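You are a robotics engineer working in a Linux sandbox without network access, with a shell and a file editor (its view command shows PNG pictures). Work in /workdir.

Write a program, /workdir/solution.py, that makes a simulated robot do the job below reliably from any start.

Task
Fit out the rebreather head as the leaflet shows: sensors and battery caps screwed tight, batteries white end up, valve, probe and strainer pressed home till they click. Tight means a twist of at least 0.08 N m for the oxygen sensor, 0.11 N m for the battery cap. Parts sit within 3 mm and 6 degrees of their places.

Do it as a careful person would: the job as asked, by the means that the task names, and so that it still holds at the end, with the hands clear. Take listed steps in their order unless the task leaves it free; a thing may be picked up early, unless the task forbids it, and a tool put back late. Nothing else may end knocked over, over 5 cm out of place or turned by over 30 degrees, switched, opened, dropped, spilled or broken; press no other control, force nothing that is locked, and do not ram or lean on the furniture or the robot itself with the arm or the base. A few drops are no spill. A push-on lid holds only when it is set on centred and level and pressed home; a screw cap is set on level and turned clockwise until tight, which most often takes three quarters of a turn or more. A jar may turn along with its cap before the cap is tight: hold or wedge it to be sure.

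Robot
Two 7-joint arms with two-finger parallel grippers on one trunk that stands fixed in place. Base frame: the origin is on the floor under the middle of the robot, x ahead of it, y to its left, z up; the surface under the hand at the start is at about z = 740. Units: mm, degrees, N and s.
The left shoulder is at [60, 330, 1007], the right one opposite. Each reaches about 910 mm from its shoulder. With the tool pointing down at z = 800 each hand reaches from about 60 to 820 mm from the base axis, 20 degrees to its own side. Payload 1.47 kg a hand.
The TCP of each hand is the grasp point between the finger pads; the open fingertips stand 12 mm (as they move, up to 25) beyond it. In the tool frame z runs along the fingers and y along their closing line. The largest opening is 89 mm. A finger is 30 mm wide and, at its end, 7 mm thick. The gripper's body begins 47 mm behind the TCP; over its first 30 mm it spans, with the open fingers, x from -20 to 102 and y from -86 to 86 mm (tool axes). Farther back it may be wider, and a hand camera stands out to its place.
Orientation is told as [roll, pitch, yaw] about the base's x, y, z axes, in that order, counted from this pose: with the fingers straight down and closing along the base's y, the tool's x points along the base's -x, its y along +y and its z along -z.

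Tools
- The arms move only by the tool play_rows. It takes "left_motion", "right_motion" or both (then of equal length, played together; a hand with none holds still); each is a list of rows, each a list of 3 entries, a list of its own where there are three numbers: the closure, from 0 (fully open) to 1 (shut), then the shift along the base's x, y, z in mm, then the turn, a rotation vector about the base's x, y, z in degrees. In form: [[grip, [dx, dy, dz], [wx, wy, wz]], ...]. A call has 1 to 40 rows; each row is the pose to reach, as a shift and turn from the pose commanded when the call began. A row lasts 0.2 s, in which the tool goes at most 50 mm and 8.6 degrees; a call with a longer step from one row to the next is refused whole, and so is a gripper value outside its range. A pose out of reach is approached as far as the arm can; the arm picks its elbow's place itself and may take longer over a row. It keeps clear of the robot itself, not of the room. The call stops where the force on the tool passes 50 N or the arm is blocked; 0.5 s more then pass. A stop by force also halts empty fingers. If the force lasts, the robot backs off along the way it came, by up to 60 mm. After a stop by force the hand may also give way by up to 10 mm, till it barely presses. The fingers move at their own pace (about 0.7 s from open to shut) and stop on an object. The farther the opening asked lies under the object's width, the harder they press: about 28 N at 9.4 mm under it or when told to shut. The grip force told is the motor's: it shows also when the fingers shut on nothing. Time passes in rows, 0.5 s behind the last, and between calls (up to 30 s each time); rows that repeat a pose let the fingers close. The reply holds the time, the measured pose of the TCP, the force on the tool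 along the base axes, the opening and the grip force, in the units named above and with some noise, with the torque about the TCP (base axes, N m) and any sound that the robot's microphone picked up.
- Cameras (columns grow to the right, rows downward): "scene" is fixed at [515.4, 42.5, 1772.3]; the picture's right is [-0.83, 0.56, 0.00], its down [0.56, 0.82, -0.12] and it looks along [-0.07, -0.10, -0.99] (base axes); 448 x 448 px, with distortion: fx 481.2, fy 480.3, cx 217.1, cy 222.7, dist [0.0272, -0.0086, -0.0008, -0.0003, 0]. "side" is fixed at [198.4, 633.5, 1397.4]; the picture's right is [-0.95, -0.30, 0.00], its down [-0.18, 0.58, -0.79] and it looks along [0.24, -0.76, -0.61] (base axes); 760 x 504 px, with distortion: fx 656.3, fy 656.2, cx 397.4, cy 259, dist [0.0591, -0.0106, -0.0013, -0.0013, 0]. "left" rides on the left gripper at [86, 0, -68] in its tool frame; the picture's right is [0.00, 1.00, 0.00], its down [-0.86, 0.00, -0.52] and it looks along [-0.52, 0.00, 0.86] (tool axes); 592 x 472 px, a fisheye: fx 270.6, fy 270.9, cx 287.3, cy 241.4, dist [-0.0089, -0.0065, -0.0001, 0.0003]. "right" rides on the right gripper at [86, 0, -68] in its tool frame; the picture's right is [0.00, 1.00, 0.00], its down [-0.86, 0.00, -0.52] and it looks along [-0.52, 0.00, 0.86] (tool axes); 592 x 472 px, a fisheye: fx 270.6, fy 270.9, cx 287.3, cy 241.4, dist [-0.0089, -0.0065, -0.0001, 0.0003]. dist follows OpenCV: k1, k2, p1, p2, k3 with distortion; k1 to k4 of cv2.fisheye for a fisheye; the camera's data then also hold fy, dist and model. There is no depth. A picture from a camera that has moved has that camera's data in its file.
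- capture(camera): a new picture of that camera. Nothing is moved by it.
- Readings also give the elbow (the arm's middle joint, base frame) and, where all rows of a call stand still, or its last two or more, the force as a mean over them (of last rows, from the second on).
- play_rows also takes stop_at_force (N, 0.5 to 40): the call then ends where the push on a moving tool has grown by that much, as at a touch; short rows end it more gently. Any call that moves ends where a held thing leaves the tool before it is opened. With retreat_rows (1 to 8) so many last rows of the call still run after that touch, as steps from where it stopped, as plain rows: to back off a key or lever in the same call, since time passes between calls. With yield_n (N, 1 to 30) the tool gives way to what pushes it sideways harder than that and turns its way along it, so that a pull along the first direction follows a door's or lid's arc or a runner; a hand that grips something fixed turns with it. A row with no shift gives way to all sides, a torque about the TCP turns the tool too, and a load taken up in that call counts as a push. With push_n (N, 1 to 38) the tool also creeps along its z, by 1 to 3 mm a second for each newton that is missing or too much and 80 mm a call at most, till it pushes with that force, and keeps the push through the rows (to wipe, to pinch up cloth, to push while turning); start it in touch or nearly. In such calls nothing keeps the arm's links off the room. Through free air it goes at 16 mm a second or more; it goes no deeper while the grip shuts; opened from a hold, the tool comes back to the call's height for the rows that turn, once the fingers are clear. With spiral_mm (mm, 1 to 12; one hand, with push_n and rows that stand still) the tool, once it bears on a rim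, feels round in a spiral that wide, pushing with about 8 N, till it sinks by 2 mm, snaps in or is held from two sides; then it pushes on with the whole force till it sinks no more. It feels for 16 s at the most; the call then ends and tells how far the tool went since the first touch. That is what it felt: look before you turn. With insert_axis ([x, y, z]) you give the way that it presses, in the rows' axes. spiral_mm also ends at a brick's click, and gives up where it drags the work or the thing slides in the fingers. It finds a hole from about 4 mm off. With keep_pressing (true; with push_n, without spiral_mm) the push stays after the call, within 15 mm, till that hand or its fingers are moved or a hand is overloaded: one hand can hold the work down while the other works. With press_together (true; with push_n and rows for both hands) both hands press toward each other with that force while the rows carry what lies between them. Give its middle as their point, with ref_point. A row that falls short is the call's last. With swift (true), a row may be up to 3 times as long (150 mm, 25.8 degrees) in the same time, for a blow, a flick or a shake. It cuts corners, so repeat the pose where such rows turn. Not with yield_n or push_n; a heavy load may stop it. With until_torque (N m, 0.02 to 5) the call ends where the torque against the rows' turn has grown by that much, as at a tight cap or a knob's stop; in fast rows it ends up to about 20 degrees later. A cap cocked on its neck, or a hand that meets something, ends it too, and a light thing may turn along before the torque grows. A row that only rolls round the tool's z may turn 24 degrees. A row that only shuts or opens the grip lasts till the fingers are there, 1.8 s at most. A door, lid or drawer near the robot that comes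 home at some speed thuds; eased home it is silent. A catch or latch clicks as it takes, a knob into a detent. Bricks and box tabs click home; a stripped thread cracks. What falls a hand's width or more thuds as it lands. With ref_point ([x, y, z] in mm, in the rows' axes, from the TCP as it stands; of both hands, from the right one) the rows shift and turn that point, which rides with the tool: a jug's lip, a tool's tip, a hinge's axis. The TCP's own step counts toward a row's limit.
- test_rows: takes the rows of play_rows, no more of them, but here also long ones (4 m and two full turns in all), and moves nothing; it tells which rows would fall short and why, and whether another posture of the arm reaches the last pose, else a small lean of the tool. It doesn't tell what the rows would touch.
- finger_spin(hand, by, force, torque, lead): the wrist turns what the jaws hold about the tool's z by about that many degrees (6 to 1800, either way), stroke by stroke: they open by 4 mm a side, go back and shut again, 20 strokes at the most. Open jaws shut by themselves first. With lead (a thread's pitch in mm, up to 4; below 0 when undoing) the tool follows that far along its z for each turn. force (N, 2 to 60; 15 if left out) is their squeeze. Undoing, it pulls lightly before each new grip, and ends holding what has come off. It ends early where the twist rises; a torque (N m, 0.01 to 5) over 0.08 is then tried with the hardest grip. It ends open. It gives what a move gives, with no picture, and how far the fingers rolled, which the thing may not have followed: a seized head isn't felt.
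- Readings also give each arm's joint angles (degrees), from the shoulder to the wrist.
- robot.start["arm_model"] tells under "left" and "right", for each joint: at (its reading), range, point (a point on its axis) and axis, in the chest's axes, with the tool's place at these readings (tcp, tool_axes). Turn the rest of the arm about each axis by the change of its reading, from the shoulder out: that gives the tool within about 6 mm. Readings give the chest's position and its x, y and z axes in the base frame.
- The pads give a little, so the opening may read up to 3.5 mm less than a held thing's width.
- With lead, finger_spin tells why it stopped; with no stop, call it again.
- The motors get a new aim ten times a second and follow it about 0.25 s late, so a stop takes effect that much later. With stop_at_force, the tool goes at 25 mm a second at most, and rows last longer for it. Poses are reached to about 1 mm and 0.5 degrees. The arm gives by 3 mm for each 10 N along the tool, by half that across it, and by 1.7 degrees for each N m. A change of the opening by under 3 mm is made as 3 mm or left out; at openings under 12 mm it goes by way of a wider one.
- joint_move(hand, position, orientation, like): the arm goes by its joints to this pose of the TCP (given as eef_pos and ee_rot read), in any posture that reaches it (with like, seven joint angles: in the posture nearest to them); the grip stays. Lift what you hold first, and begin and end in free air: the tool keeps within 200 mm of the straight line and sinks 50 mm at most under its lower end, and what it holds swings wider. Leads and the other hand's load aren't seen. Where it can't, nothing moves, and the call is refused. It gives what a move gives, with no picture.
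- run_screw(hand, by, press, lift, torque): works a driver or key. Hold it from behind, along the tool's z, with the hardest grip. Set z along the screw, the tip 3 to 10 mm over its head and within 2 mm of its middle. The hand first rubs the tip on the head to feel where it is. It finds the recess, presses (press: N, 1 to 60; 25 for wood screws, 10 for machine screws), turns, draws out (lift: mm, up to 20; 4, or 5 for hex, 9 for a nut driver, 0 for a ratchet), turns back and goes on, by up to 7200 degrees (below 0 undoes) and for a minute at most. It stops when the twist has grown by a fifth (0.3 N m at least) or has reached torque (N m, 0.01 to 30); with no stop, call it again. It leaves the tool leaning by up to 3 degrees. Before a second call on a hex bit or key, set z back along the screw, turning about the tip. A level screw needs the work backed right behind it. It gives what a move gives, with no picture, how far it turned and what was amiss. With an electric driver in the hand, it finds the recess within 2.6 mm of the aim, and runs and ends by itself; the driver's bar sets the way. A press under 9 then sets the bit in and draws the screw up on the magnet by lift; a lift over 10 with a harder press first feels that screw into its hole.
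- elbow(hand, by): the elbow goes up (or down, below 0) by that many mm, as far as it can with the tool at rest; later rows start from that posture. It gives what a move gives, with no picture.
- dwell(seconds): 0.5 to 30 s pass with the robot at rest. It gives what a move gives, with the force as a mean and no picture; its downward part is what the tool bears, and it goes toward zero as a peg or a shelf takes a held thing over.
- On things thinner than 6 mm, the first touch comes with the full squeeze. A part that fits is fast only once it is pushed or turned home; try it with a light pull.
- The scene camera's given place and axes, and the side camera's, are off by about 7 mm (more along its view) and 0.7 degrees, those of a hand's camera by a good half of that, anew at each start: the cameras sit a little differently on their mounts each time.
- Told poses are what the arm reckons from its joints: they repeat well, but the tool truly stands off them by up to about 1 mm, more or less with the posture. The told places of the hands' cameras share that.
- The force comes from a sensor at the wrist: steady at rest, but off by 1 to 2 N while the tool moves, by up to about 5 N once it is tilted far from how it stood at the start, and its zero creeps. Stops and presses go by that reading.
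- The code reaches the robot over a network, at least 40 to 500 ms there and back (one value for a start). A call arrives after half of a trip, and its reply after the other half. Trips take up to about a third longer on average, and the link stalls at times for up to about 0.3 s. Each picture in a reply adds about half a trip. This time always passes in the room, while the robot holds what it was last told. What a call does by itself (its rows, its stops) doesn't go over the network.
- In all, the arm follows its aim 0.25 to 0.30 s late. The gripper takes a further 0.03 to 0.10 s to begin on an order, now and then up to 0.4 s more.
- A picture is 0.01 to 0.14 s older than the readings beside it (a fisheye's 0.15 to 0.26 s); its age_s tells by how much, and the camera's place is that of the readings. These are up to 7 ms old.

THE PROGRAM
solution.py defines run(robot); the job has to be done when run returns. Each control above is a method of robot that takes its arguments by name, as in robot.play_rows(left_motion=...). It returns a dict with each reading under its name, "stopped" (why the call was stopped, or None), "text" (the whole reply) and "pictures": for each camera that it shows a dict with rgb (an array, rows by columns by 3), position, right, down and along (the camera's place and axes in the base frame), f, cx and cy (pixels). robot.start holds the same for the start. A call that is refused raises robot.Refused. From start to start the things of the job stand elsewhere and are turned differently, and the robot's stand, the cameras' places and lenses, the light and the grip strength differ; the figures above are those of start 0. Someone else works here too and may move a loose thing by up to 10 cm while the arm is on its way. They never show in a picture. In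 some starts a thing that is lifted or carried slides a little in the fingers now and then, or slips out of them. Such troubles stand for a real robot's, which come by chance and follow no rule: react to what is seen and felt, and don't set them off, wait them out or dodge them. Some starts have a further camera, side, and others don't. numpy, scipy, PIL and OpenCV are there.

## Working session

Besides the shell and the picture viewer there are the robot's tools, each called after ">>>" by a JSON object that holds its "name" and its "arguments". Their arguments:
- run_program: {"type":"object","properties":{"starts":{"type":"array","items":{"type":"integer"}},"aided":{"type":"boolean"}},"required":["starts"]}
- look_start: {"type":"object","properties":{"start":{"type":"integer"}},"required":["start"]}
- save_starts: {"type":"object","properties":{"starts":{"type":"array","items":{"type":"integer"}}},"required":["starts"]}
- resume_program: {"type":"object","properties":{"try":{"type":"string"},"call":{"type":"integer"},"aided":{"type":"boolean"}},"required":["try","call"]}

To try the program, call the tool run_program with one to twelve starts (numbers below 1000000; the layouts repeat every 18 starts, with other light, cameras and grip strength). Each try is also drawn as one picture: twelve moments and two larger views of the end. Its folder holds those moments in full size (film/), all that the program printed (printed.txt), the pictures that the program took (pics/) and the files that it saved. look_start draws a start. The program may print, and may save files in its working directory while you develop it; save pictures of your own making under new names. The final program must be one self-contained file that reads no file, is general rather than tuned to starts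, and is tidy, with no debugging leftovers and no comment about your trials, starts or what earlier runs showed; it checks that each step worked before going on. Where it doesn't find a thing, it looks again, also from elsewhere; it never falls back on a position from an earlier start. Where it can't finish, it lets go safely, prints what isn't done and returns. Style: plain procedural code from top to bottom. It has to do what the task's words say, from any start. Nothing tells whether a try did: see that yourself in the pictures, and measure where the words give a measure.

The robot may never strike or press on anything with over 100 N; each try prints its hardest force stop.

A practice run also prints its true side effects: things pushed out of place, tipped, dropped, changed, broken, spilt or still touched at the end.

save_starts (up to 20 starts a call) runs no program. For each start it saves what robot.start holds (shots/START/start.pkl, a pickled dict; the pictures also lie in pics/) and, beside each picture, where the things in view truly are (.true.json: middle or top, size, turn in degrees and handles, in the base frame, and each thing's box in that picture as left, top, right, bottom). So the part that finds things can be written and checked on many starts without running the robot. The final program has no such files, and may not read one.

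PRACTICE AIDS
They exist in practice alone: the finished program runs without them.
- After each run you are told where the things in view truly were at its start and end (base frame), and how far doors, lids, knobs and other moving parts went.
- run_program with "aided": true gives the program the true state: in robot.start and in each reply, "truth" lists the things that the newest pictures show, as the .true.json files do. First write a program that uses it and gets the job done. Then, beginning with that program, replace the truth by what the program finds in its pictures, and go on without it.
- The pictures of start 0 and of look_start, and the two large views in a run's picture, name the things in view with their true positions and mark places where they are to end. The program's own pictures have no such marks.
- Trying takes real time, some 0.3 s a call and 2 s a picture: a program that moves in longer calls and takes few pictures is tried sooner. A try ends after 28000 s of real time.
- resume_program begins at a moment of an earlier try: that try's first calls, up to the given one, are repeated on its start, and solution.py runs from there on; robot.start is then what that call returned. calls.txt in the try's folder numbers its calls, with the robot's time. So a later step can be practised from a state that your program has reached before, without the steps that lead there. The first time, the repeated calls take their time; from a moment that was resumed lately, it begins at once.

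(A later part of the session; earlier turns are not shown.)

>>> {"name": "run_program", "arguments": {"starts": [1012,1013,1014,1015,1016,1017,2000,3005,4010,5015,6020,7025]}}

```text
start 1012: the program ran to its end; ended at 1136 s after 399 calls; force stops 0; side effects: none; picture: runs/023_start1012/film.png
truly, at the start (base frame, mm): sensor contact bar middle [590.0, 215.0, 769.0], turned -90.0 degrees; battery middle [475.0, -180.0, 783.0], turned -141.0 degrees; battery middle [671.0, -209.0, 783.0], turned -124.0 degrees; centre tube middle [699.0, 149.0, 791.0], turned -91.0 degrees; water trap sleeve middle [484.0, 70.0, 769.0], turned -75.0 degrees; oxygen sensor middle [476.0, -21.0, 766.0], turned 36.0 degrees; oxygen sensor middle [552.0, 248.0, 766.0], turned -25.0 degrees; oxygen sensor middle [473.0, 261.0, 765.0], turned 29.0 degrees; battery cap middle [477.0, 153.0, 765.0], turned -77.0 degrees; battery cap middle [620.0, -194.0, 765.0], turned -63.0 degrees; solenoid valve middle [622.0, -103.0, 764.0], turned 126.0 degrees; temperature probe middle [409.0, -150.0, 748.0], turned -172.0 degrees; strainer cap middle [548.0, -247.0, 759.0], turned 73.0 degrees; rebreather head middle [630.0, 20.0, 797.0], turned -90.0 degrees; rebreather job board middle [605.0, 20.0, 754.0], turned -90.0 degrees
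truly, at the end (base frame, mm): sensor contact bar middle [589.0, 20.0, 839.0], turned -90.0 degrees; battery middle [658.0, 74.0, 823.0], turned -114.0 degrees; battery middle [658.0, -34.0, 823.0], turned -105.0 degrees; centre tube middle [642.0, 20.0, 831.0], turned -102.0 degrees; water trap sleeve middle [643.0, 20.0, 829.0], turned -136.0 degrees; oxygen sensor middle [588.0, 76.0, 819.0], turned -121.0 degrees; oxygen sensor middle [588.0, -36.0, 819.0], turned 87.0 degrees; oxygen sensor middle [588.0, 20.0, 819.0], turned -96.0 degrees; battery cap middle [658.0, 74.0, 847.0], turned -71.0 degrees; battery cap middle [658.0, -34.0, 847.0], turned -48.0 degrees; solenoid valve middle [696.0, 42.0, 820.0], turned -123.0 degrees; temperature probe middle [696.0, -4.0, 816.0], turned 155.0 degrees; strainer cap middle [642.0, 20.0, 867.0], turned 111.0 degrees
The head is fitted out.

start 1013: the program ran to its end; ended at 1379 s after 454 calls; force stops 0; side effects: none; picture: runs/023_start1013/film.png
truly, at the start (base frame, mm): sensor contact bar middle [590.0, 115.0, 769.0], turned -90.0 degrees; battery middle [479.0, -109.0, 783.0], turned 142.0 degrees; battery middle [432.0, -201.0, 749.0], turned 87.0 degrees; centre tube middle [675.0, 160.0, 791.0], turned 90.0 degrees; water trap sleeve middle [701.0, 62.0, 769.0], turned 136.0 degrees; oxygen sensor middle [891.0, 175.0, 755.0], turned 178.0 degrees; oxygen sensor middle [475.0, 115.0, 766.0], turned 0.0 degrees; oxygen sensor middle [506.0, -60.0, 766.0], turned 169.0 degrees; battery cap middle [497.0, -1.0, 765.0], turned -96.0 degrees; battery cap middle [656.0, -204.0, 765.0], turned -86.0 degrees; solenoid valve middle [598.0, -232.0, 764.0], turned 81.0 degrees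; temperature probe middle [717.0, -258.0, 758.0], turned -44.0 degrees; strainer cap middle [750.0, -363.0, 754.0], turned -127.0 degrees; rebreather head middle [630.0, -80.0, 797.0], turned -90.0 degrees; rebreather job board middle [605.0, -80.0, 754.0], turned -90.0 degrees
truly, at the end (base frame, mm): sensor contact bar middle [588.0, -79.0, 839.0], turned -90.0 degrees; battery middle [658.0, -26.0, 823.0], turned -162.0 degrees; battery middle [658.0, -135.0, 823.0], turned -126.0 degrees; centre tube middle [642.0, -80.0, 831.0], turned 46.0 degrees; water trap sleeve middle [642.0, -79.0, 829.0], turned -164.0 degrees; oxygen sensor middle [588.0, -136.0, 819.0], turned -33.0 degrees; oxygen sensor middle [588.0, -24.0, 819.0], turned -101.0 degrees; oxygen sensor middle [588.0, -80.0, 819.0], turned -123.0 degrees; battery cap middle [658.0, -134.0, 847.0], turned -111.0 degrees; battery cap middle [658.0, -26.0, 847.0], turned -10.0 degrees; solenoid valve middle [696.0, -58.0, 819.0], turned -113.0 degrees; temperature probe middle [696.0, -104.0, 816.0], turned -109.0 degrees; strainer cap middle [642.0, -80.0, 867.0], turned -105.0 degrees
strainer (the right hand missed the strainer)
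The head is fitted out.

start 1014: the program ran to its end; ended at 1278 s after 407 calls; force stops 0; side effects: none; picture: runs/023_start1014/film.png
truly, at the start (base frame, mm): sensor contact bar middle [590.0, 65.0, 769.0], turned -90.0 degrees; battery middle [548.0, -443.0, 749.0], turned 0.0 degrees; battery middle [568.0, -314.0, 783.0], turned 54.0 degrees; centre tube middle [726.0, 237.0, 758.0], turned 160.0 degrees; water trap sleeve middle [710.0, 27.0, 769.0], turned 173.0 degrees; oxygen sensor middle [480.0, 151.0, 765.0], turned 23.0 degrees; oxygen sensor middle [474.0, 43.0, 766.0], turned -40.0 degrees; oxygen sensor middle [635.0, -3.0, 766.0], turned -104.0 degrees; battery cap middle [735.0, -399.0, 765.0], turned -112.0 degrees; battery cap middle [468.0, -300.0, 765.0], turned 55.0 degrees; solenoid valve middle [618.0, -370.0, 764.0], turned -134.0 degrees; temperature probe middle [496.0, -92.0, 758.0], turned 25.0 degrees; strainer cap middle [700.0, -276.0, 759.0], turned -55.0 degrees; rebreather head middle [630.0, -130.0, 797.0], turned -90.0 degrees; rebreather job board middle [605.0, -130.0, 754.0], turned -90.0 degrees
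truly, at the end (base frame, mm): sensor contact bar middle [588.0, -130.0, 839.0], turned -90.0 degrees; battery middle [658.0, -184.0, 823.0], turned -141.0 degrees; battery middle [658.0, -76.0, 823.0], turned 73.0 degrees; centre tube middle [642.0, -130.0, 831.0], turned 94.0 degrees; water trap sleeve middle [642.0, -131.0, 829.0], turned -130.0 degrees; oxygen sensor middle [588.0, -74.0, 819.0], turned 132.0 degrees; oxygen sensor middle [588.0, -186.0, 819.0], turned 96.0 degrees; oxygen sensor middle [588.0, -130.0, 819.0], turned 133.0 degrees; battery cap middle [658.0, -76.0, 847.0], turned -89.0 degrees; battery cap middle [658.0, -184.0, 847.0], turned 62.0 degrees; solenoid valve middle [696.0, -108.0, 819.0], turned 155.0 degrees; temperature probe middle [696.0, -154.0, 816.0], turned 99.0 degrees; strainer cap middle [642.0, -130.0, 867.0], turned -43.0 degrees
valve (the right hand missed the valve)
The head is fitted out.

start 1015: the program ran to its end; ended at 1193 s after 407 calls; force stops 0; side effects: none; picture: runs/023_start1015/film.png
truly, at the start (base frame, mm): sensor contact bar middle [640.0, 165.0, 769.0], turned -90.0 degrees; battery middle [528.0, -236.0, 783.0], turned 69.0 degrees; battery middle [721.0, -252.0, 783.0], turned -17.0 degrees; centre tube middle [706.0, 195.0, 791.0], turned 134.0 degrees; water trap sleeve middle [720.0, 125.0, 769.0], turned 90.0 degrees; oxygen sensor middle [780.0, 224.0, 766.0], turned 0.0 degrees; oxygen sensor middle [521.0, 225.0, 765.0], turned -52.0 degrees; oxygen sensor middle [486.0, -75.0, 755.0], turned -150.0 degrees; battery cap middle [716.0, -151.0, 765.0], turned -84.0 degrees; battery cap middle [672.0, -264.0, 765.0], turned 147.0 degrees; solenoid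 valve middle [626.0, -167.0, 763.0], turned 69.0 degrees; temperature probe middle [768.0, -285.0, 759.0], turned 79.0 degrees; strainer cap middle [599.0, -239.0, 759.0], turned 70.0 degrees; rebreather head middle [680.0, -30.0, 797.0], turned -90.0 degrees; rebreather job board middle [655.0, -30.0, 754.0], turned -90.0 degrees
truly, at the end (base frame, mm): sensor contact bar middle [638.0, -30.0, 839.0], turned -90.0 degrees; battery middle [708.0, 24.0, 823.0], turned 90.0 degrees; battery middle [708.0, -84.0, 823.0], turned -4.0 degrees; centre tube middle [691.0, -30.0, 831.0], turned 115.0 degrees; water trap sleeve middle [691.0, -31.0, 829.0], turned 28.0 degrees; oxygen sensor middle [638.0, -86.0, 819.0], turned 130.0 degrees; oxygen sensor middle [638.0, 26.0, 819.0], turned -107.0 degrees; oxygen sensor middle [638.0, -30.0, 819.0], turned 58.0 degrees; battery cap middle [708.0, 24.0, 847.0], turned -115.0 degrees; battery cap middle [708.0, -84.0, 847.0], turned 161.0 degrees; solenoid valve middle [746.0, -8.0, 820.0], turned -140.0 degrees; temperature probe middle [746.0, -54.0, 817.0], turned -108.0 degrees; strainer cap middle [691.0, -30.0, 867.0], turned -140.0 degrees
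The head is fitted out.

start 1016: the program ran to its end; ended at 1564 s after 605 calls; force stops 0; side effects: none; picture: runs/023_start1016/film.png
truly, at the start (base frame, mm): sensor contact bar middle [540.0, 165.0, 769.0], turned -90.0 degrees; battery middle [382.0, -41.0, 749.0], turned -90.0 degrees; battery middle [456.0, -73.0, 783.0], turned -146.0 degrees; centre tube middle [445.0, 12.0, 791.0], turned -152.0 degrees; water trap sleeve middle [620.0, 125.0, 769.0], turned 90.0 degrees; oxygen sensor middle [679.0, 209.0, 765.0], turned 110.0 degrees; oxygen sensor middle [470.0, 153.0, 778.0], turned -90.0 degrees; oxygen sensor middle [620.0, 183.0, 766.0], turned -156.0 degrees; battery cap middle [503.0, -219.0, 765.0], turned -137.0 degrees; battery cap middle [438.0, -172.0, 765.0], turned -83.0 degrees; solenoid valve middle [642.0, -300.0, 763.0], turned -167.0 degrees; temperature probe middle [457.0, -127.0, 758.0], turned -112.0 degrees; strainer cap middle [657.0, -221.0, 759.0], turned 93.0 degrees; rebreather head middle [580.0, -30.0, 797.0], turned -90.0 degrees; rebreather job board middle [555.0, -30.0, 754.0], turned -90.0 degrees
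truly, at the end (base frame, mm): sensor contact bar middle [539.0, -29.0, 839.0], turned -90.0 degrees; battery middle [382.0, -41.0, 749.0], turned -90.0 degrees; battery middle [456.0, -73.0, 783.0], turned -146.0 degrees; centre tube middle [443.0, 61.0, 791.0], turned -143.0 degrees; water trap sleeve middle [620.0, 125.0, 769.0], turned 90.0 degrees; oxygen sensor middle [538.0, -30.0, 819.0], turned 133.0 degrees; oxygen sensor middle [538.0, 26.0, 819.0], turned -97.0 degrees; oxygen sensor middle [538.0, -86.0, 819.0], turned 137.0 degrees; battery cap middle [503.0, -219.0, 765.0], turned -137.0 degrees; battery cap middle [438.0, -172.0, 765.0], turned -83.0 degrees; solenoid valve middle [646.0, -8.0, 820.0], turned -131.0 degrees; temperature probe middle [484.0, 42.0, 759.0], turned 135.0 degrees; strainer cap middle [657.0, -221.0, 759.0], turned 93.0 degrees; blue hose middle [702.0, -455.0, 744.0]; red hose middle [702.0, -573.0, 744.0]
probe (no probe can be taken)
probe (the probe is out of reach)
probe (no probe can be taken)
probe (the probe is out of reach)
probe (no probe can be taken)
probe (the probe is out of reach)
probe (the probe slipped out of the right hand)
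probe (the probe is out of reach)
Not done: probe, left battery, right battery, left cap, right cap, tube, sleeve, strainer

start 1017: the program ran to its end; ended at 1430 s after 490 calls; force stops 0; side effects: none; picture: runs/023_start1017/film.png
truly, at the start (base frame, mm): sensor contact bar middle [590.0, 115.0, 769.0], turned -90.0 degrees; battery middle [704.0, -394.0, 749.0], turned 0.0 degrees; battery middle [606.0, -203.0, 783.0], turned -123.0 degrees; centre tube middle [707.0, 181.0, 791.0], turned 125.0 degrees; water trap sleeve middle [653.0, 103.0, 769.0], turned -176.0 degrees; oxygen sensor middle [492.0, 230.0, 755.0], turned 144.0 degrees; oxygen sensor middle [447.0, -19.0, 755.0], turned 168.0 degrees; oxygen sensor middle [450.0, 141.0, 760.0], turned 165.0 degrees; battery cap middle [441.0, -278.0, 756.0], turned -85.0 degrees; battery cap middle [546.0, -383.0, 756.0], turned -180.0 degrees; solenoid valve middle [428.0, -178.0, 753.0], turned -58.0 degrees; temperature probe middle [734.0, -307.0, 758.0], turned -29.0 degrees; strainer cap middle [459.0, 25.0, 757.0], turned 69.0 degrees; rebreather head middle [630.0, -80.0, 797.0], turned -90.0 degrees; rebreather job board middle [605.0, -80.0, 754.0], turned -90.0 degrees
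truly, at the end (base frame, mm): sensor contact bar middle [588.0, -79.0, 839.0], turned -91.0 degrees; battery middle [657.0, -134.0, 823.0], turned -60.0 degrees; battery middle [658.0, -26.0, 823.0], turned -116.0 degrees; centre tube middle [642.0, -80.0, 831.0], turned 100.0 degrees; water trap sleeve middle [642.0, -81.0, 829.0], turned -118.0 degrees; oxygen sensor middle [588.0, -24.0, 819.0], turned -111.0 degrees; oxygen sensor middle [587.0, -136.0, 819.0], turned 72.0 degrees; oxygen sensor middle [588.0, -80.0, 819.0], turned 98.0 degrees; battery cap middle [657.0, -134.0, 847.0], turned -26.0 degrees; battery cap middle [658.0, -26.0, 847.0], turned -164.0 degrees; solenoid valve middle [696.0, -58.0, 820.0], turned -179.0 degrees; temperature probe middle [695.0, -104.0, 816.0], turned 130.0 degrees; strainer cap middle [642.0, -80.0, 867.0], turned 7.0 degrees
probe (the right hand missed the probe)
right battery (the left hand missed the battery)
The head is fitted out.

start 2000: the program ran to its end; ended at 1181 s after 406 calls; force stops 0; side effects: none; picture: runs/023_start2000/film.png
truly, at the start (base frame, mm): sensor contact bar middle [590.0, 65.0, 769.0], turned -90.0 degrees; battery middle [432.0, -263.0, 749.0], turned -85.0 degrees; battery middle [562.0, -289.0, 783.0], turned 21.0 degrees; centre tube middle [819.0, 112.0, 758.0], turned -92.0 degrees; water trap sleeve middle [674.0, 108.0, 769.0], turned 75.0 degrees; oxygen sensor middle [506.0, 146.0, 765.0], turned 119.0 degrees; oxygen sensor middle [485.0, 53.0, 766.0], turned -24.0 degrees; oxygen sensor middle [487.0, -55.0, 766.0], turned -73.0 degrees; battery cap middle [577.0, -344.0, 765.0], turned -77.0 degrees; battery cap middle [678.0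, -289.0, 765.0], turned -147.0 degrees; solenoid valve middle [559.0, -394.0, 764.0], turned -82.0 degrees; temperature probe middle [513.0, -215.0, 758.0], turned 60.0 degrees; strainer cap middle [459.0, -350.0, 757.0], turned -32.0 degrees; rebreather head middle [630.0, -130.0, 797.0], turned -90.0 degrees; rebreather job board middle [605.0, -130.0, 754.0], turned -90.0 degrees
truly, at the end (base frame, mm): sensor contact bar middle [588.0, -130.0, 839.0], turned -90.0 degrees; battery middle [658.0, -185.0, 823.0], turned 20.0 degrees; battery middle [658.0, -76.0, 823.0], turned 32.0 degrees; centre tube middle [642.0, -130.0, 831.0], turned -123.0 degrees; water trap sleeve middle [643.0, -130.0, 829.0], turned 128.0 degrees; oxygen sensor middle [588.0, -186.0, 819.0], turned 113.0 degrees; oxygen sensor middle [588.0, -130.0, 819.0], turned 109.0 degrees; oxygen sensor middle [588.0, -74.0, 819.0], turned 121.0 degrees; battery cap middle [658.0, -184.0, 847.0], turned -64.0 degrees; battery cap middle [658.0, -76.0, 847.0], turned -128.0 degrees; solenoid valve middle [696.0, -108.0, 819.0], turned -112.0 degrees; temperature probe middle [696.0, -154.0, 817.0], turned 122.0 degrees; strainer cap middle [642.0, -130.0, 867.0], turned 62.0 degrees
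The head is fitted out.

start 3005: the program ran to its end; ended at 854 s after 332 calls; force stops 0; side effects: rb cell0 on the floor; picture: runs/023_start3005/film.png
truly, at the start (base frame, mm): sensor contact bar middle [640.0, 115.0, 769.0], turned -90.0 degrees; battery middle [637.0, -322.0, 783.0], turned 164.0 degrees; battery middle [771.0, -205.0, 783.0], turned 56.0 degrees; centre tube middle [757.0, 187.0, 791.0], turned -107.0 degrees; water trap sleeve middle [681.0, -214.0, 769.0], turned 153.0 degrees; oxygen sensor middle [499.0, 63.0, 759.0], turned 156.0 degrees; oxygen sensor middle [751.0, 92.0, 766.0], turned -20.0 degrees; oxygen sensor middle [517.0, 117.0, 765.0], turned 73.0 degrees; battery cap middle [727.0, -303.0, 765.0], turned -48.0 degrees; battery cap middle [485.0, -148.0, 757.0], turned 93.0 degrees; solenoid valve middle [522.0, -343.0, 763.0], turned 23.0 degrees; temperature probe middle [599.0, -298.0, 758.0], turned 15.0 degrees; strainer cap middle [547.0, -97.0, 759.0], turned -113.0 degrees; rebreather head middle [680.0, -80.0, 797.0], turned -90.0 degrees; rebreather job board middle [655.0, -80.0, 754.0], turned -90.0 degrees
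truly, at the end (base frame, mm): sensor contact bar middle [640.0, 115.0, 769.0], turned -90.0 degrees; battery middle [637.0, -322.0, 783.0], turned 164.0 degrees; battery middle [771.0, -205.0, 783.0], turned 56.0 degrees; centre tube middle [757.0, 187.0, 791.0], turned -107.0 degrees; water trap sleeve middle [681.0, -214.0, 769.0], turned 153.0 degrees; oxygen sensor middle [234.0, 262.0, 15.0], turned -118.0 degrees; oxygen sensor middle [638.0, -24.0, 819.0], turned 134.0 degrees; oxygen sensor middle [638.0, -80.0, 819.0], turned 114.0 degrees; battery cap middle [727.0, -303.0, 765.0], turned -48.0 degrees; battery cap middle [485.0, -148.0, 757.0], turned 93.0 degrees; solenoid valve middle [522.0, -343.0, 763.0], turned 23.0 degrees; temperature probe middle [599.0, -298.0, 758.0], turned 15.0 degrees; strainer cap middle [547.0, -97.0, 759.0], turned -113.0 degrees
right sensor (the sensor is not where it was)
right sensor (no sensor is to be seen)
right sensor (no sensor is to be seen)
right sensor (no sensor is to be seen)
right sensor (no sensor is to be seen)
right sensor (no sensor is to be seen)
right sensor (no sensor is to be seen)
right sensor (no sensor is to be seen)
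Not done: right sensor, contact bar, valve, probe, left battery, right battery, left cap, right cap, tube, sleeve, strainer

start 4010: the program ran to its end; ended at 1292 s after 398 calls; force stops 0; side effects: none; picture: runs/023_start4010/film.png
truly, at the start (base frame, mm): sensor contact bar middle [490.0, 65.0, 769.0], turned -90.0 degrees; battery middle [390.0, -110.0, 783.0], turned -130.0 degrees; battery middle [382.0, -257.0, 783.0], turned 168.0 degrees; centre tube middle [560.0, 93.0, 791.0], turned -179.0 degrees; water trap sleeve middle [588.0, 7.0, 769.0], turned -175.0 degrees; oxygen sensor middle [374.0, 64.0, 766.0], turned 1.0 degrees; oxygen sensor middle [375.0, -16.0, 766.0], turned 28.0 degrees; oxygen sensor middle [600.0, 187.0, 754.0], turned 87.0 degrees; battery cap middle [626.0, -389.0, 765.0], turned 153.0 degrees; battery cap middle [577.0, -436.0, 756.0], turned -168.0 degrees; solenoid valve middle [420.0, -373.0, 778.0], turned 90.0 degrees; temperature probe middle [393.0, -152.0, 759.0], turned -32.0 degrees; strainer cap middle [595.0, -303.0, 759.0], turned -180.0 degrees; rebreather head middle [530.0, -130.0, 797.0], turned -90.0 degrees; rebreather job board middle [505.0, -130.0, 754.0], turned -90.0 degrees
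truly, at the end (base frame, mm): sensor contact bar middle [488.0, -130.0, 839.0], turned -90.0 degrees; battery middle [558.0, -77.0, 823.0], turned -119.0 degrees; battery middle [558.0, -185.0, 823.0], turned 179.0 degrees; centre tube middle [541.0, -130.0, 831.0], turned 164.0 degrees; water trap sleeve middle [542.0, -131.0, 829.0], turned 135.0 degrees; oxygen sensor middle [488.0, -186.0, 819.0], turned 127.0 degrees; oxygen sensor middle [488.0, -130.0, 819.0], turned 157.0 degrees; oxygen sensor middle [488.0, -74.0, 819.0], turned -135.0 degrees; battery cap middle [558.0, -76.0, 847.0], turned -166.0 degrees; battery cap middle [558.0, -184.0, 847.0], turned -175.0 degrees; solenoid valve middle [596.0, -108.0, 820.0], turned 120.0 degrees; temperature probe middle [596.0, -154.0, 817.0], turned 101.0 degrees; strainer cap middle [541.0, -130.0, 867.0], turned -161.0 degrees; blue hose middle [653.0, -555.0, 744.0]; red hose middle [652.0, -673.0, 744.0]
left cap (the cap slipped out of the right hand)
The head is fitted out.

start 5015: the program ran to its end; ended at 1201 s after 400 calls; force stops 0; side effects: none; picture: runs/023_start5015/film.png
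truly, at the start (base frame, mm): sensor contact bar middle [540.0, 215.0, 769.0], turned -90.0 degrees; battery middle [418.0, -11.0, 783.0], turned -84.0 degrees; battery middle [430.0, -167.0, 783.0], turned 113.0 degrees; centre tube middle [638.0, 380.0, 758.0], turned 158.0 degrees; water trap sleeve middle [419.0, 42.0, 769.0], turned -174.0 degrees; oxygen sensor middle [505.0, 236.0, 766.0], turned -53.0 degrees; oxygen sensor middle [675.0, 177.0, 766.0], turned -22.0 degrees; oxygen sensor middle [501.0, 326.0, 755.0], turned 19.0 degrees; battery cap middle [430.0, 110.0, 765.0], turned 33.0 degrees; battery cap middle [658.0, -215.0, 765.0], turned 44.0 degrees; solenoid valve middle [549.0, -216.0, 764.0], turned 70.0 degrees; temperature probe middle [428.0, -67.0, 758.0], turned 80.0 degrees; strainer cap middle [633.0, -148.0, 759.0], turned 111.0 degrees; rebreather head middle [580.0, 20.0, 797.0], turned -90.0 degrees; rebreather job board middle [555.0, 20.0, 754.0], turned -90.0 degrees; rebreather head leaflet middle [830.0, -56.0, 873.0], turned -90.0 degrees
truly, at the end (base frame, mm): sensor contact bar middle [539.0, 20.0, 839.0], turned -90.0 degrees; battery middle [609.0, 74.0, 823.0], turned -74.0 degrees; battery middle [608.0, -35.0, 823.0], turned 138.0 degrees; centre tube middle [592.0, 19.0, 831.0], turned 105.0 degrees; water trap sleeve middle [592.0, 19.0, 829.0], turned -126.0 degrees; oxygen sensor middle [538.0, -36.0, 819.0], turned -48.0 degrees; oxygen sensor middle [538.0, 76.0, 819.0], turned 133.0 degrees; oxygen sensor middle [538.0, 20.0, 819.0], turned -152.0 degrees; battery cap middle [608.0, -34.0, 847.0], turned 13.0 degrees; battery cap middle [608.0, 74.0, 847.0], turned 80.0 degrees; solenoid valve middle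 [646.0, 42.0, 819.0], turned -96.0 degrees; temperature probe middle [646.0, -4.0, 817.0], turned 131.0 degrees; strainer cap middle [592.0, 19.0, 867.0], turned 128.0 degrees; red hose middle [702.0, -523.0, 744.0]; blue hose middle [702.0, -405.0, 744.0]
The head is fitted out.

start 6020: the program ran to its end; ended at 1229 s after 421 calls; force stops 0; side effects: none; picture: runs/023_start6020/film.png
truly, at the start (base frame, mm): sensor contact bar middle [540.0, 165.0, 769.0], turned -90.0 degrees; battery middle [382.0, -41.0, 749.0], turned -90.0 degrees; battery middle [456.0, -73.0, 783.0], turned -146.0 degrees; centre tube middle [445.0, 12.0, 791.0], turned -152.0 degrees; water trap sleeve middle [620.0, 125.0, 769.0], turned 90.0 degrees; oxygen sensor middle [679.0, 209.0, 765.0], turned 110.0 degrees; oxygen sensor middle [470.0, 153.0, 778.0], turned -90.0 degrees; oxygen sensor middle [620.0, 183.0, 766.0], turned -156.0 degrees; battery cap middle [503.0, -219.0, 765.0], turned -137.0 degrees; battery cap middle [438.0, -172.0, 765.0], turned -83.0 degrees; solenoid valve middle [642.0, -300.0, 763.0], turned -167.0 degrees; temperature probe middle [457.0, -127.0, 758.0], turned -112.0 degrees; strainer cap middle [657.0, -221.0, 759.0], turned 93.0 degrees; rebreather head middle [580.0, -30.0, 797.0], turned -90.0 degrees; rebreather job board middle [555.0, -30.0, 754.0], turned -90.0 degrees
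truly, at the end (base frame, mm): sensor contact bar middle [539.0, -30.0, 839.0], turned -90.0 degrees; battery middle [609.0, -84.0, 823.0], turned 8.0 degrees; battery middle [609.0, 24.0, 823.0], turned -129.0 degrees; centre tube middle [592.0, -30.0, 831.0], turned -167.0 degrees; water trap sleeve middle [592.0, -30.0, 829.0], turned 21.0 degrees; oxygen sensor middle [538.0, -30.0, 819.0], turned 132.0 degrees; oxygen sensor middle [538.0, 26.0, 819.0], turned -95.0 degrees; oxygen sensor middle [538.0, -86.0, 819.0], turned 137.0 degrees; battery cap middle [608.0, 24.0, 847.0], turned -122.0 degrees; battery cap middle [608.0, -84.0, 847.0], turned -148.0 degrees; solenoid valve middle [646.0, -8.0, 819.0], turned -132.0 degrees; temperature probe middle [646.0, -54.0, 817.0], turned -106.0 degrees; strainer cap middle [592.0, -30.0, 867.0], turned 109.0 degrees; blue hose middle [702.0, -455.0, 744.0]; red hose middle [702.0, -573.0, 744.0]
The head is fitted out.

start 7025: the program ran to its end; ended at 1203 s after 440 calls; force stops 0; side effects: none; picture: runs/023_start7025/film.png
truly, at the start (base frame, mm): sensor contact bar middle [590.0, 115.0, 769.0], turned -90.0 degrees; battery middle [479.0, -109.0, 783.0], turned 142.0 degrees; battery middle [432.0, -201.0, 749.0], turned 87.0 degrees; centre tube middle [675.0, 160.0, 791.0], turned 90.0 degrees; water trap sleeve middle [701.0, 62.0, 769.0], turned 136.0 degrees; oxygen sensor middle [891.0, 175.0, 755.0], turned 178.0 degrees; oxygen sensor middle [475.0, 115.0, 766.0], turned 0.0 degrees; oxygen sensor middle [506.0, -60.0, 766.0], turned 169.0 degrees; battery cap middle [497.0, -1.0, 765.0], turned -96.0 degrees; battery cap middle [656.0, -204.0, 765.0],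 turned -86.0 degrees; solenoid valve middle [598.0, -232.0, 764.0], turned 81.0 degrees; temperature probe middle [717.0, -258.0, 758.0], turned -44.0 degrees; strainer cap middle [750.0, -363.0, 754.0], turned -127.0 degrees; rebreather head middle [630.0, -80.0, 797.0], turned -90.0 degrees; rebreather job board middle [605.0, -80.0, 754.0], turned -90.0 degrees
truly, at the end (base frame, mm): sensor contact bar middle [587.0, -79.0, 839.0], turned -90.0 degrees; battery middle [658.0, -26.0, 823.0], turned 142.0 degrees; battery middle [658.0, -134.0, 823.0], turned -127.0 degrees; centre tube middle [641.0, -80.0, 831.0], turned 45.0 degrees; water trap sleeve middle [642.0, -81.0, 829.0], turned -165.0 degrees; oxygen sensor middle [588.0, -136.0, 819.0], turned -34.0 degrees; oxygen sensor middle [588.0, -24.0, 819.0], turned -98.0 degrees; oxygen sensor middle [588.0, -80.0, 819.0], turned -121.0 degrees; battery cap middle [658.0, -26.0, 847.0], turned -106.0 degrees; battery cap middle [658.0, -134.0, 847.0], turned -17.0 degrees; solenoid valve middle [696.0, -58.0, 819.0], turned -120.0 degrees; temperature probe middle [696.0, -104.0, 816.0], turned -99.0 degrees; strainer cap middle [641.0, -80.0, 867.0], turned -116.0 degrees
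The head is fitted out.
```

```bash
cd /workdir; ls runs/023_start1016 runs/023_start3005; ls runs/023_start3005/pics | wc -l; ls runs/023_start3005/film; head -c 1500 runs/023_start3005/calls.txt; wc -l src/*
```

```text
runs/023_start1016:
calls.txt
film
film.png
pics
printed.txt
solution.py

runs/023_start3005:
calls.txt
film
film.png
pics
printed.txt
solution.py
358
00_0s.png
01_29s.png
02_60s.png
03_113s.png
04_147s.png
05_230s.png
06_295s.png
07_409s.png
08_520s.png
09_613s.png
10_759s.png
11_854s.png
1 4.0 s play_rows
2 4.4 s capture
3 5.0 s capture
4 9.1 s play_rows
5 12.0 s play_rows
6 12.4 s capture
7 21.9 s play_rows
8 22.3 s capture
9 25.6 s play_rows
10 26.0 s capture
11 29.3 s play_rows
12 29.7 s capture
13 33.0 s play_rows
14 33.3 s capture
15 39.1 s play_rows
16 43.1 s play_rows
17 43.4 s capture
18 46.7 s play_rows
19 47.1 s capture
20 50.4 s play_rows
21 50.8 s capture
22 54.1 s play_rows
23 54.4 s capture
24 59.8 s play_rows
25 63.6 s play_rows
26 64.0 s capture
27 64.5 s capture
28 67.4 s play_rows
29 67.8 s capture
30 68.4 s capture
31 71.3 s play_rows
32 71.6 s capture
33 72.2 s capture
34 105.5 s play_rows
35 108.5 s play_rows
36 108.9 s capture
37 113.2 s play_rows
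38 113.6 s capture
39 117.7 s play_rows
40 120.6 s play_rows
41 122.1 s play_rows
42 123.6 s play_rows
43 129.0 s play_rows
44 132.1 s play_rows
45 132.4 s capture
46 133.0 s capture
47 134.7 s play_rows
48 137.0 s play_rows
49 139.2 s play_rows
50 140.6 s play_rows
51 142.2 s play_rows
52 146.9 s play_rows
53 149.9 s play_rows
54 150.2 s capture
55 152.9 s play_rows
56 153.3 s capture
57 155.3 s play_rows
58 157.4 s play_rows
59 158.7 s play_rows
60 160.8 s play_rows
61 163.9 s play_rows
62 164.3 s capture
63 166.9 s play_rows
64 229.8 s finger_spin
65 250.4 s finger_spin
66 252.3 s play_rows
67 252.7 s capture
68 263.8 s play_rows
69 267.9 s play_rows
70 268.3 s capture
71 272.4 s play_rows
72 272.8 s capture
73 277.2 s play_rows
74 280.1 s play_rows
75 281.5 s play_rows
76 283.1 s play_rows
  103 src/a_base.py
  124 src/b_data.py
  258 src/c_shapes.py
  242 src/d_motion.py
  216 src/e_camera.py
  153 src/f_scene.py
  217 src/g_parts.py
  202 src/h_plan.py
  196 src/i_looking.py
  311 src/j_tasks.py
 2022 total
```

View /workdir/runs/023_start3005/film.png

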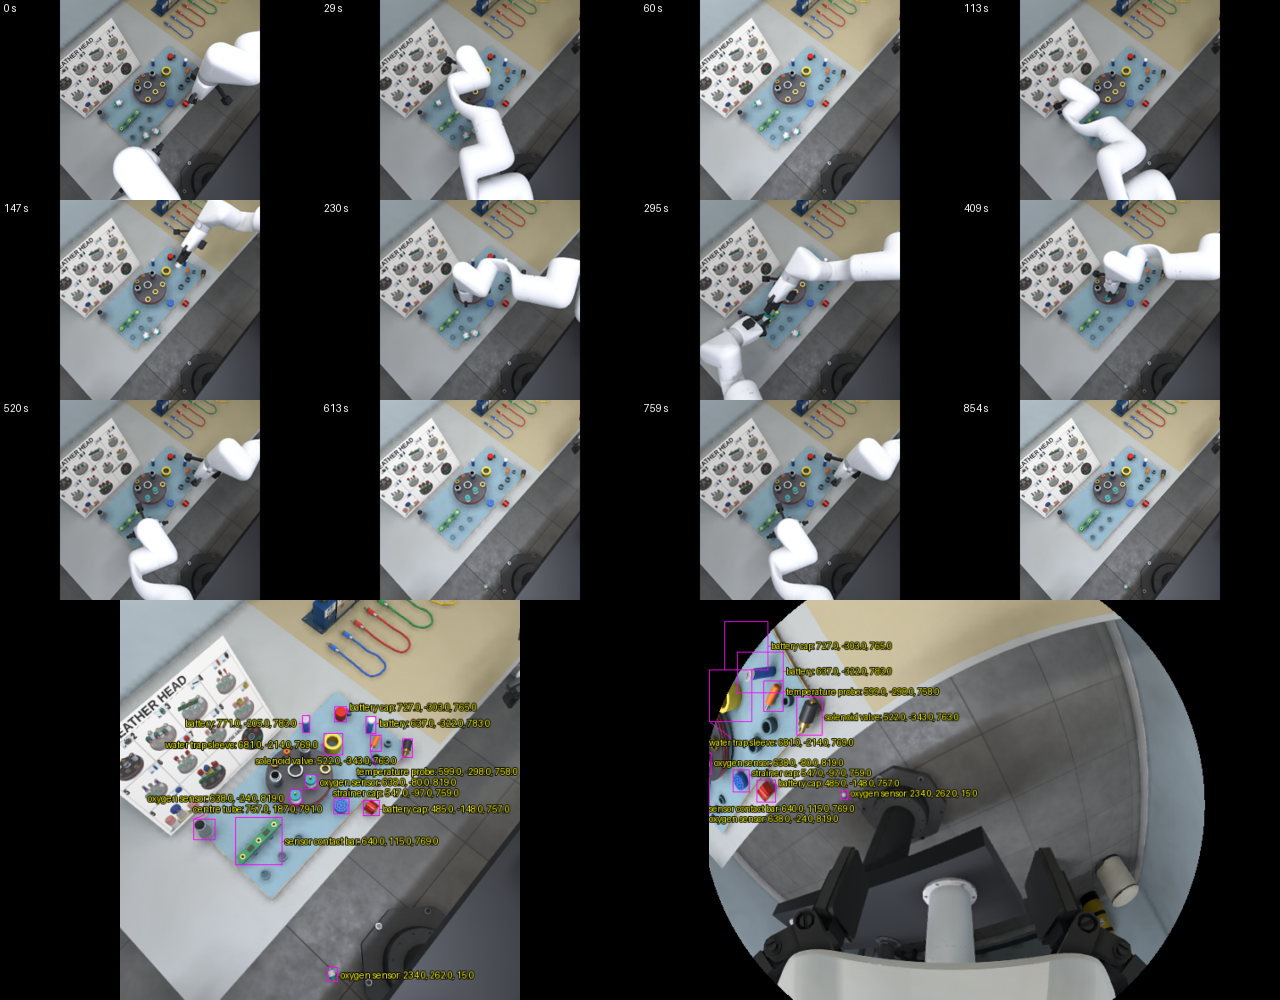

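```bash
cd /workdir && cat src/a_base.py src/b_data.py
```

```text
"""Fits out the rebreather head in the order of its leaflet.

The hand cameras are calibrated on the head itself. Each part is found by its colour and its
outline, taken by the top (a lying one by way of the other hand), set into its socket under a
force guard, and then screwed tight or pressed home. All poses are (position, axes) pairs.
"""

import functools
import itertools

import cv2
import numpy as np
from scipy.spatial.transform import Rotation

HANDS = ("left", "right")
SIDE = {"left": 1, "right": -1}
AHEAD, LEFT, UP = np.eye(3)
TOOL_DOWN = np.diag([-1.0, 1.0, -1.0])
FULL_OPENING = 88.8
FLANGE = 247

world = {}


class Setback(Exception):
    """A step did not go as it should."""


def unit(v):
    v = np.asarray(v, float)
    return v / (np.linalg.norm(v, axis=-1, keepdims=True) + 1e-12)


def length(v):
    return np.linalg.norm(v, axis=-1)


def dot(a, b):
    return np.sum(a * b, axis=-1, keepdims=True)


def across(v, axis):
    """The part of v that is square to a unit axis."""
    return v - axis * dot(v, axis)


def angle(a, b):
    return np.degrees(np.arccos(np.clip(dot(unit(a), unit(b))[..., 0], -1, 1)))


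def turn(vector):
    """Rotation matrix of a rotation vector in degrees."""
    return Rotation.from_rotvec(np.array(vector, float), degrees=True).as_matrix()


def turn_vector(matrix):
    return Rotation.from_matrix(matrix).as_rotvec(degrees=True)


def swing(a, b):
    """Shortest rotation vector that takes direction a to direction b."""
    return unit(np.cross(a, b)) * angle(a, b)


def frame(z, x):
    """Axes with the given z, and x as near as possible to the given one."""
    z = unit(z)
    x = unit(across(np.asarray(x, float), z))
    return np.stack([x, np.cross(z, x), z], axis=-1)


def heading(degrees):
    a = np.radians(degrees)
    return np.stack([np.cos(a), np.sin(a), np.zeros_like(a)], axis=-1)


def spread(low, high, step):
    """The middles of equal pieces of a range."""
    count = max(1, round((high - low) / step))
    return low + (np.arange(count) + 0.5) * (high - low) / count


def marks(low, high, step):
    """Evenly spaced values from one end of a range to the other."""
    return np.linspace(low, high, int(np.ceil((high - low) / step)) + 1)


def grid(xs, ys, zs):
    return np.stack(np.meshgrid(xs, ys, zs), axis=-1).reshape(-1, 3).astype(float)


def placed(points, position, axes):
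    """Points of a body in the outer frame, for one pose of it or for many."""
    return position[..., None, :] + points @ np.swapaxes(axes, -1, -2)


def standing(points, spot):
    """The same for a body that stands level at a spot: x, y, z and heading."""
    return spot[:3] + np.asarray(points, float) @ turn(spot[3] * UP).T


def other(hand):
    return HANDS[hand == "left"]
TABLE_Z = 740.0
BOARD_HALF, BOARD_HEIGHT, BOARD_BORDER = np.array([140.0, 280.0]), 11.0, 4.0
BOARD_COLOUR = np.array([0.72, 0.90, 1.0])
HEAD_RADIUS, HEAD_HEIGHT = 88.0, 53.0
HEAD_ON_BOARD = np.array([25.0, 0.0, 0.0])
LEAFLET_HALF, LEAFLET_LENGTH, LEAFLET_SLOPE = 211.0, 306.0, np.array([0.5, 0.0, 0.866])

# Holders and rests in the board's frame: x, y, height over the board, radius.
HOLDERS = [(-85, y, 9, 12.7) for y in (122, 183.5, 245)] + [(-90, y, 18, 14) for y in (-125, -183)]
HOLDERS += [(-85, -243, 11, 10), (60, -245, 18, 8)] + [(x, y, 12, 5.5) for x in (-29, -20, -10, -1) for y in (167, 223)]

# Sockets in the head's frame: x, y, height of the rim over the table, outer and inner radius.
SOCKETS = {
    "left sensor": (-42, 56, 61, 13.7, 8.7),
    "middle sensor": (-42, 0, 61, 13.7, 8.7),
    "right sensor": (-42, -56, 61, 13.7, 8.7),
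    "valve": (66, 22, 65, 10.7, 5.5),
    "probe": (66, -24, 65, 7.8, 3.2),
    "left battery": (28, 54, 103, 11.7, 9.8),
    "right battery": (28, -54, 103, 11.7, 9.8),
    "tube": (12, 0, 67, 19.8, 15.9),
}

# Places of the parts in the leaflet's order: kind, socket, and the heights of the part's foot over
# the table when it bears on the rim, when it is set in, and when it is home.
PLACES = {
    "left sensor": ("sensor", "left sensor", 61, 56, 53),
    "middle sensor": ("sensor", "middle sensor", 61, 56, 53),
    "right sensor": ("sensor", "right sensor", 61, 56, 53),
    "contact bar": ("bar", "middle sensor", 105, 93, 93),
    "valve": ("valve", "valve", 65, 53, 53),
    "probe": ("probe", "probe", 65, 53, 53),
    "left battery": ("battery", "left battery", 103, 51, 51),
    "right battery": ("battery", "right battery", 103, 51, 51),
    "left cap": ("cap", "left battery", 103, 96, 93),
    "right cap": ("cap", "right battery", 103, 96, 93),
    "tube": ("tube", "tube", 67, 51, 51),
    "sleeve": ("sleeve", "tube", 131, 71, 71),
    "strainer": ("strainer", "tube", 131, 119, 119),
}
TORQUES = {"sensor": 0.17, "cap": 0.22}
THREAD_LEAD = 1.0
PRESSES = ("valve", "probe", "strainer")

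# Round parts as stacks of cylinders from the foot up: from, to, radius, colour.
STACKS = {
    "sleeve": [(0, 36, 25, "yellow")],
    "cap": [(0, 28, 16.3, "red")],
    "probe": [(0, 12, 2.5, "steel"), (12, 49, 7.5, "orange")],
    "sensor": [(0, 8.3, 7.8, "white"), (8.3, 31, 14.6, "white"), (31, 41, 14.2, "teal"), (41, 52, 2.8, "brass")],
    "strainer": [(0, 17, 19, "blue")],
    "battery": [(0, 55, 9, "blue"), (55, 65, 9, "white")],
    "valve": [(0, 12, 5, "brass"), (12, 20, 10.4, "brass"), (20, 49.7, 12.3, "dark"), (49.7, 53, 4.6, "brass")],
    "tube": [(0, 16, 15, "grey"), (16, 20, 21, "grey"), (20, 80, 15, "grey")],
}
BAR_HALF = np.array([12.0, 70.0, 5.0])

# Radius of the opening in the foot and in the top.
BORES = {"cap": (12.5, 0), "tube": (12, 12), "sleeve": (16, 16), "strainer": (15.5, 0)}

# The colours that give parts away, and how far over the foot they lie; the plainest come first.
KEY_COLOURS = {
    "green": {"bar": 5},
    "yellow": {"sleeve": 18},
    "red": {"cap": 14},
    "orange": {"probe": 30},
    "teal": {"sensor": 37},
    "blue": {"strainer": 8, "battery": 27},
    "brass": {"valve": 14},
    "grey": {"tube": 40},
}

# Where the fingers take a part: from, to, its width there, and how far they reach over its top.
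GRIPS = {
    "sensor": (8, 41, 29, 11),
    "bar": (0, 10, 24, 8),
    "valve": (20, 50, 25, 12),
    "probe": (12, 49, 15, 13),
    "battery": (0, 65, 18, 11),
    "cap": (0, 28, 33, 12),
    "tube": (20, 80, 30, 18),
    "sleeve": (0, 36, 50, 11),
    "strainer": (0, 17, 38, 11),
}

# Where the fingers take a part by its thin end: the middle of the pads, and the width there.
STUBS = {"sensor": (59.5, 5.4), "probe": (-5.5, 5), "valve": (-5.5, 10)}

# Ranges of hue, saturation and brightness in a picture that is balanced on the board.
COLOURS = {
    "green": ((135, 162), (0.3, 1), (0.15, 2)),
    "yellow": ((42, 62), (0.5, 1), (0.25, 3)),
    "brass": ((38, 64), (0.3, 1), (0.25, 3)),
    "orange": ((14, 32), (0.5, 1), (0.4, 3)),
    "red": ((-12, 8), (0.45, 1), (0.12, 3)),
    "teal": ((174, 192), (0.44, 1), (0.2, 2)),
    "blue": ((212, 238), (0.42, 1), (0.2, 3)),
    "board": ((194, 208), (0.22, 0.36), (0.7, 1.4)),
    "grey": ((200, 222), (0.14, 0.215), (0.38, 0.92)),
    "dark": ((-180, 180), (0, 0.35), (0, 0.55)),
    "white": ((-180, 180), (0, 0.14), (0.8, 3)),
    "steel": ((-180, 180), (0, 0.2), (0, 3)),
}

# Outline of a finger as its camera sees it, from the tip of the pad: start, end, outward direction.
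FINGER_EDGES = [
    ((-10, 0, -2.2), (10, 0, -2.2), (0, 0, 1)),
    ((-14.5, 0, -24), (-14.5, 0, -7), (0, -1, 0)),
    ((15, 3.0, -2.0), (15, 5.5, -2.0), (0, 0, 1)),
    ((15, 7.5, -13), (15, 7.5, -4), (0, 1, 0)),
]

APPROACH, TAKING_GAP, RELEASE_GAP = 45, 16, 7
ARM_GIVE = 0.8
RETRIES = 7

# Where the cameras look from, ahead of the head and to either side of it.
SURVEY = [(-50, 130), (110, 170), (20, 340)]

# The same for a part that is not found so, with the cameras' height and the breadth that is searched.
FURTHER_SURVEYS = [
    ([(-100, 150), (-80, 320), (150, 330), (40, 120)], 260, 480),
    ([(-60, 480), (60, 540), (-60, 620)], 320, 850),
]
```

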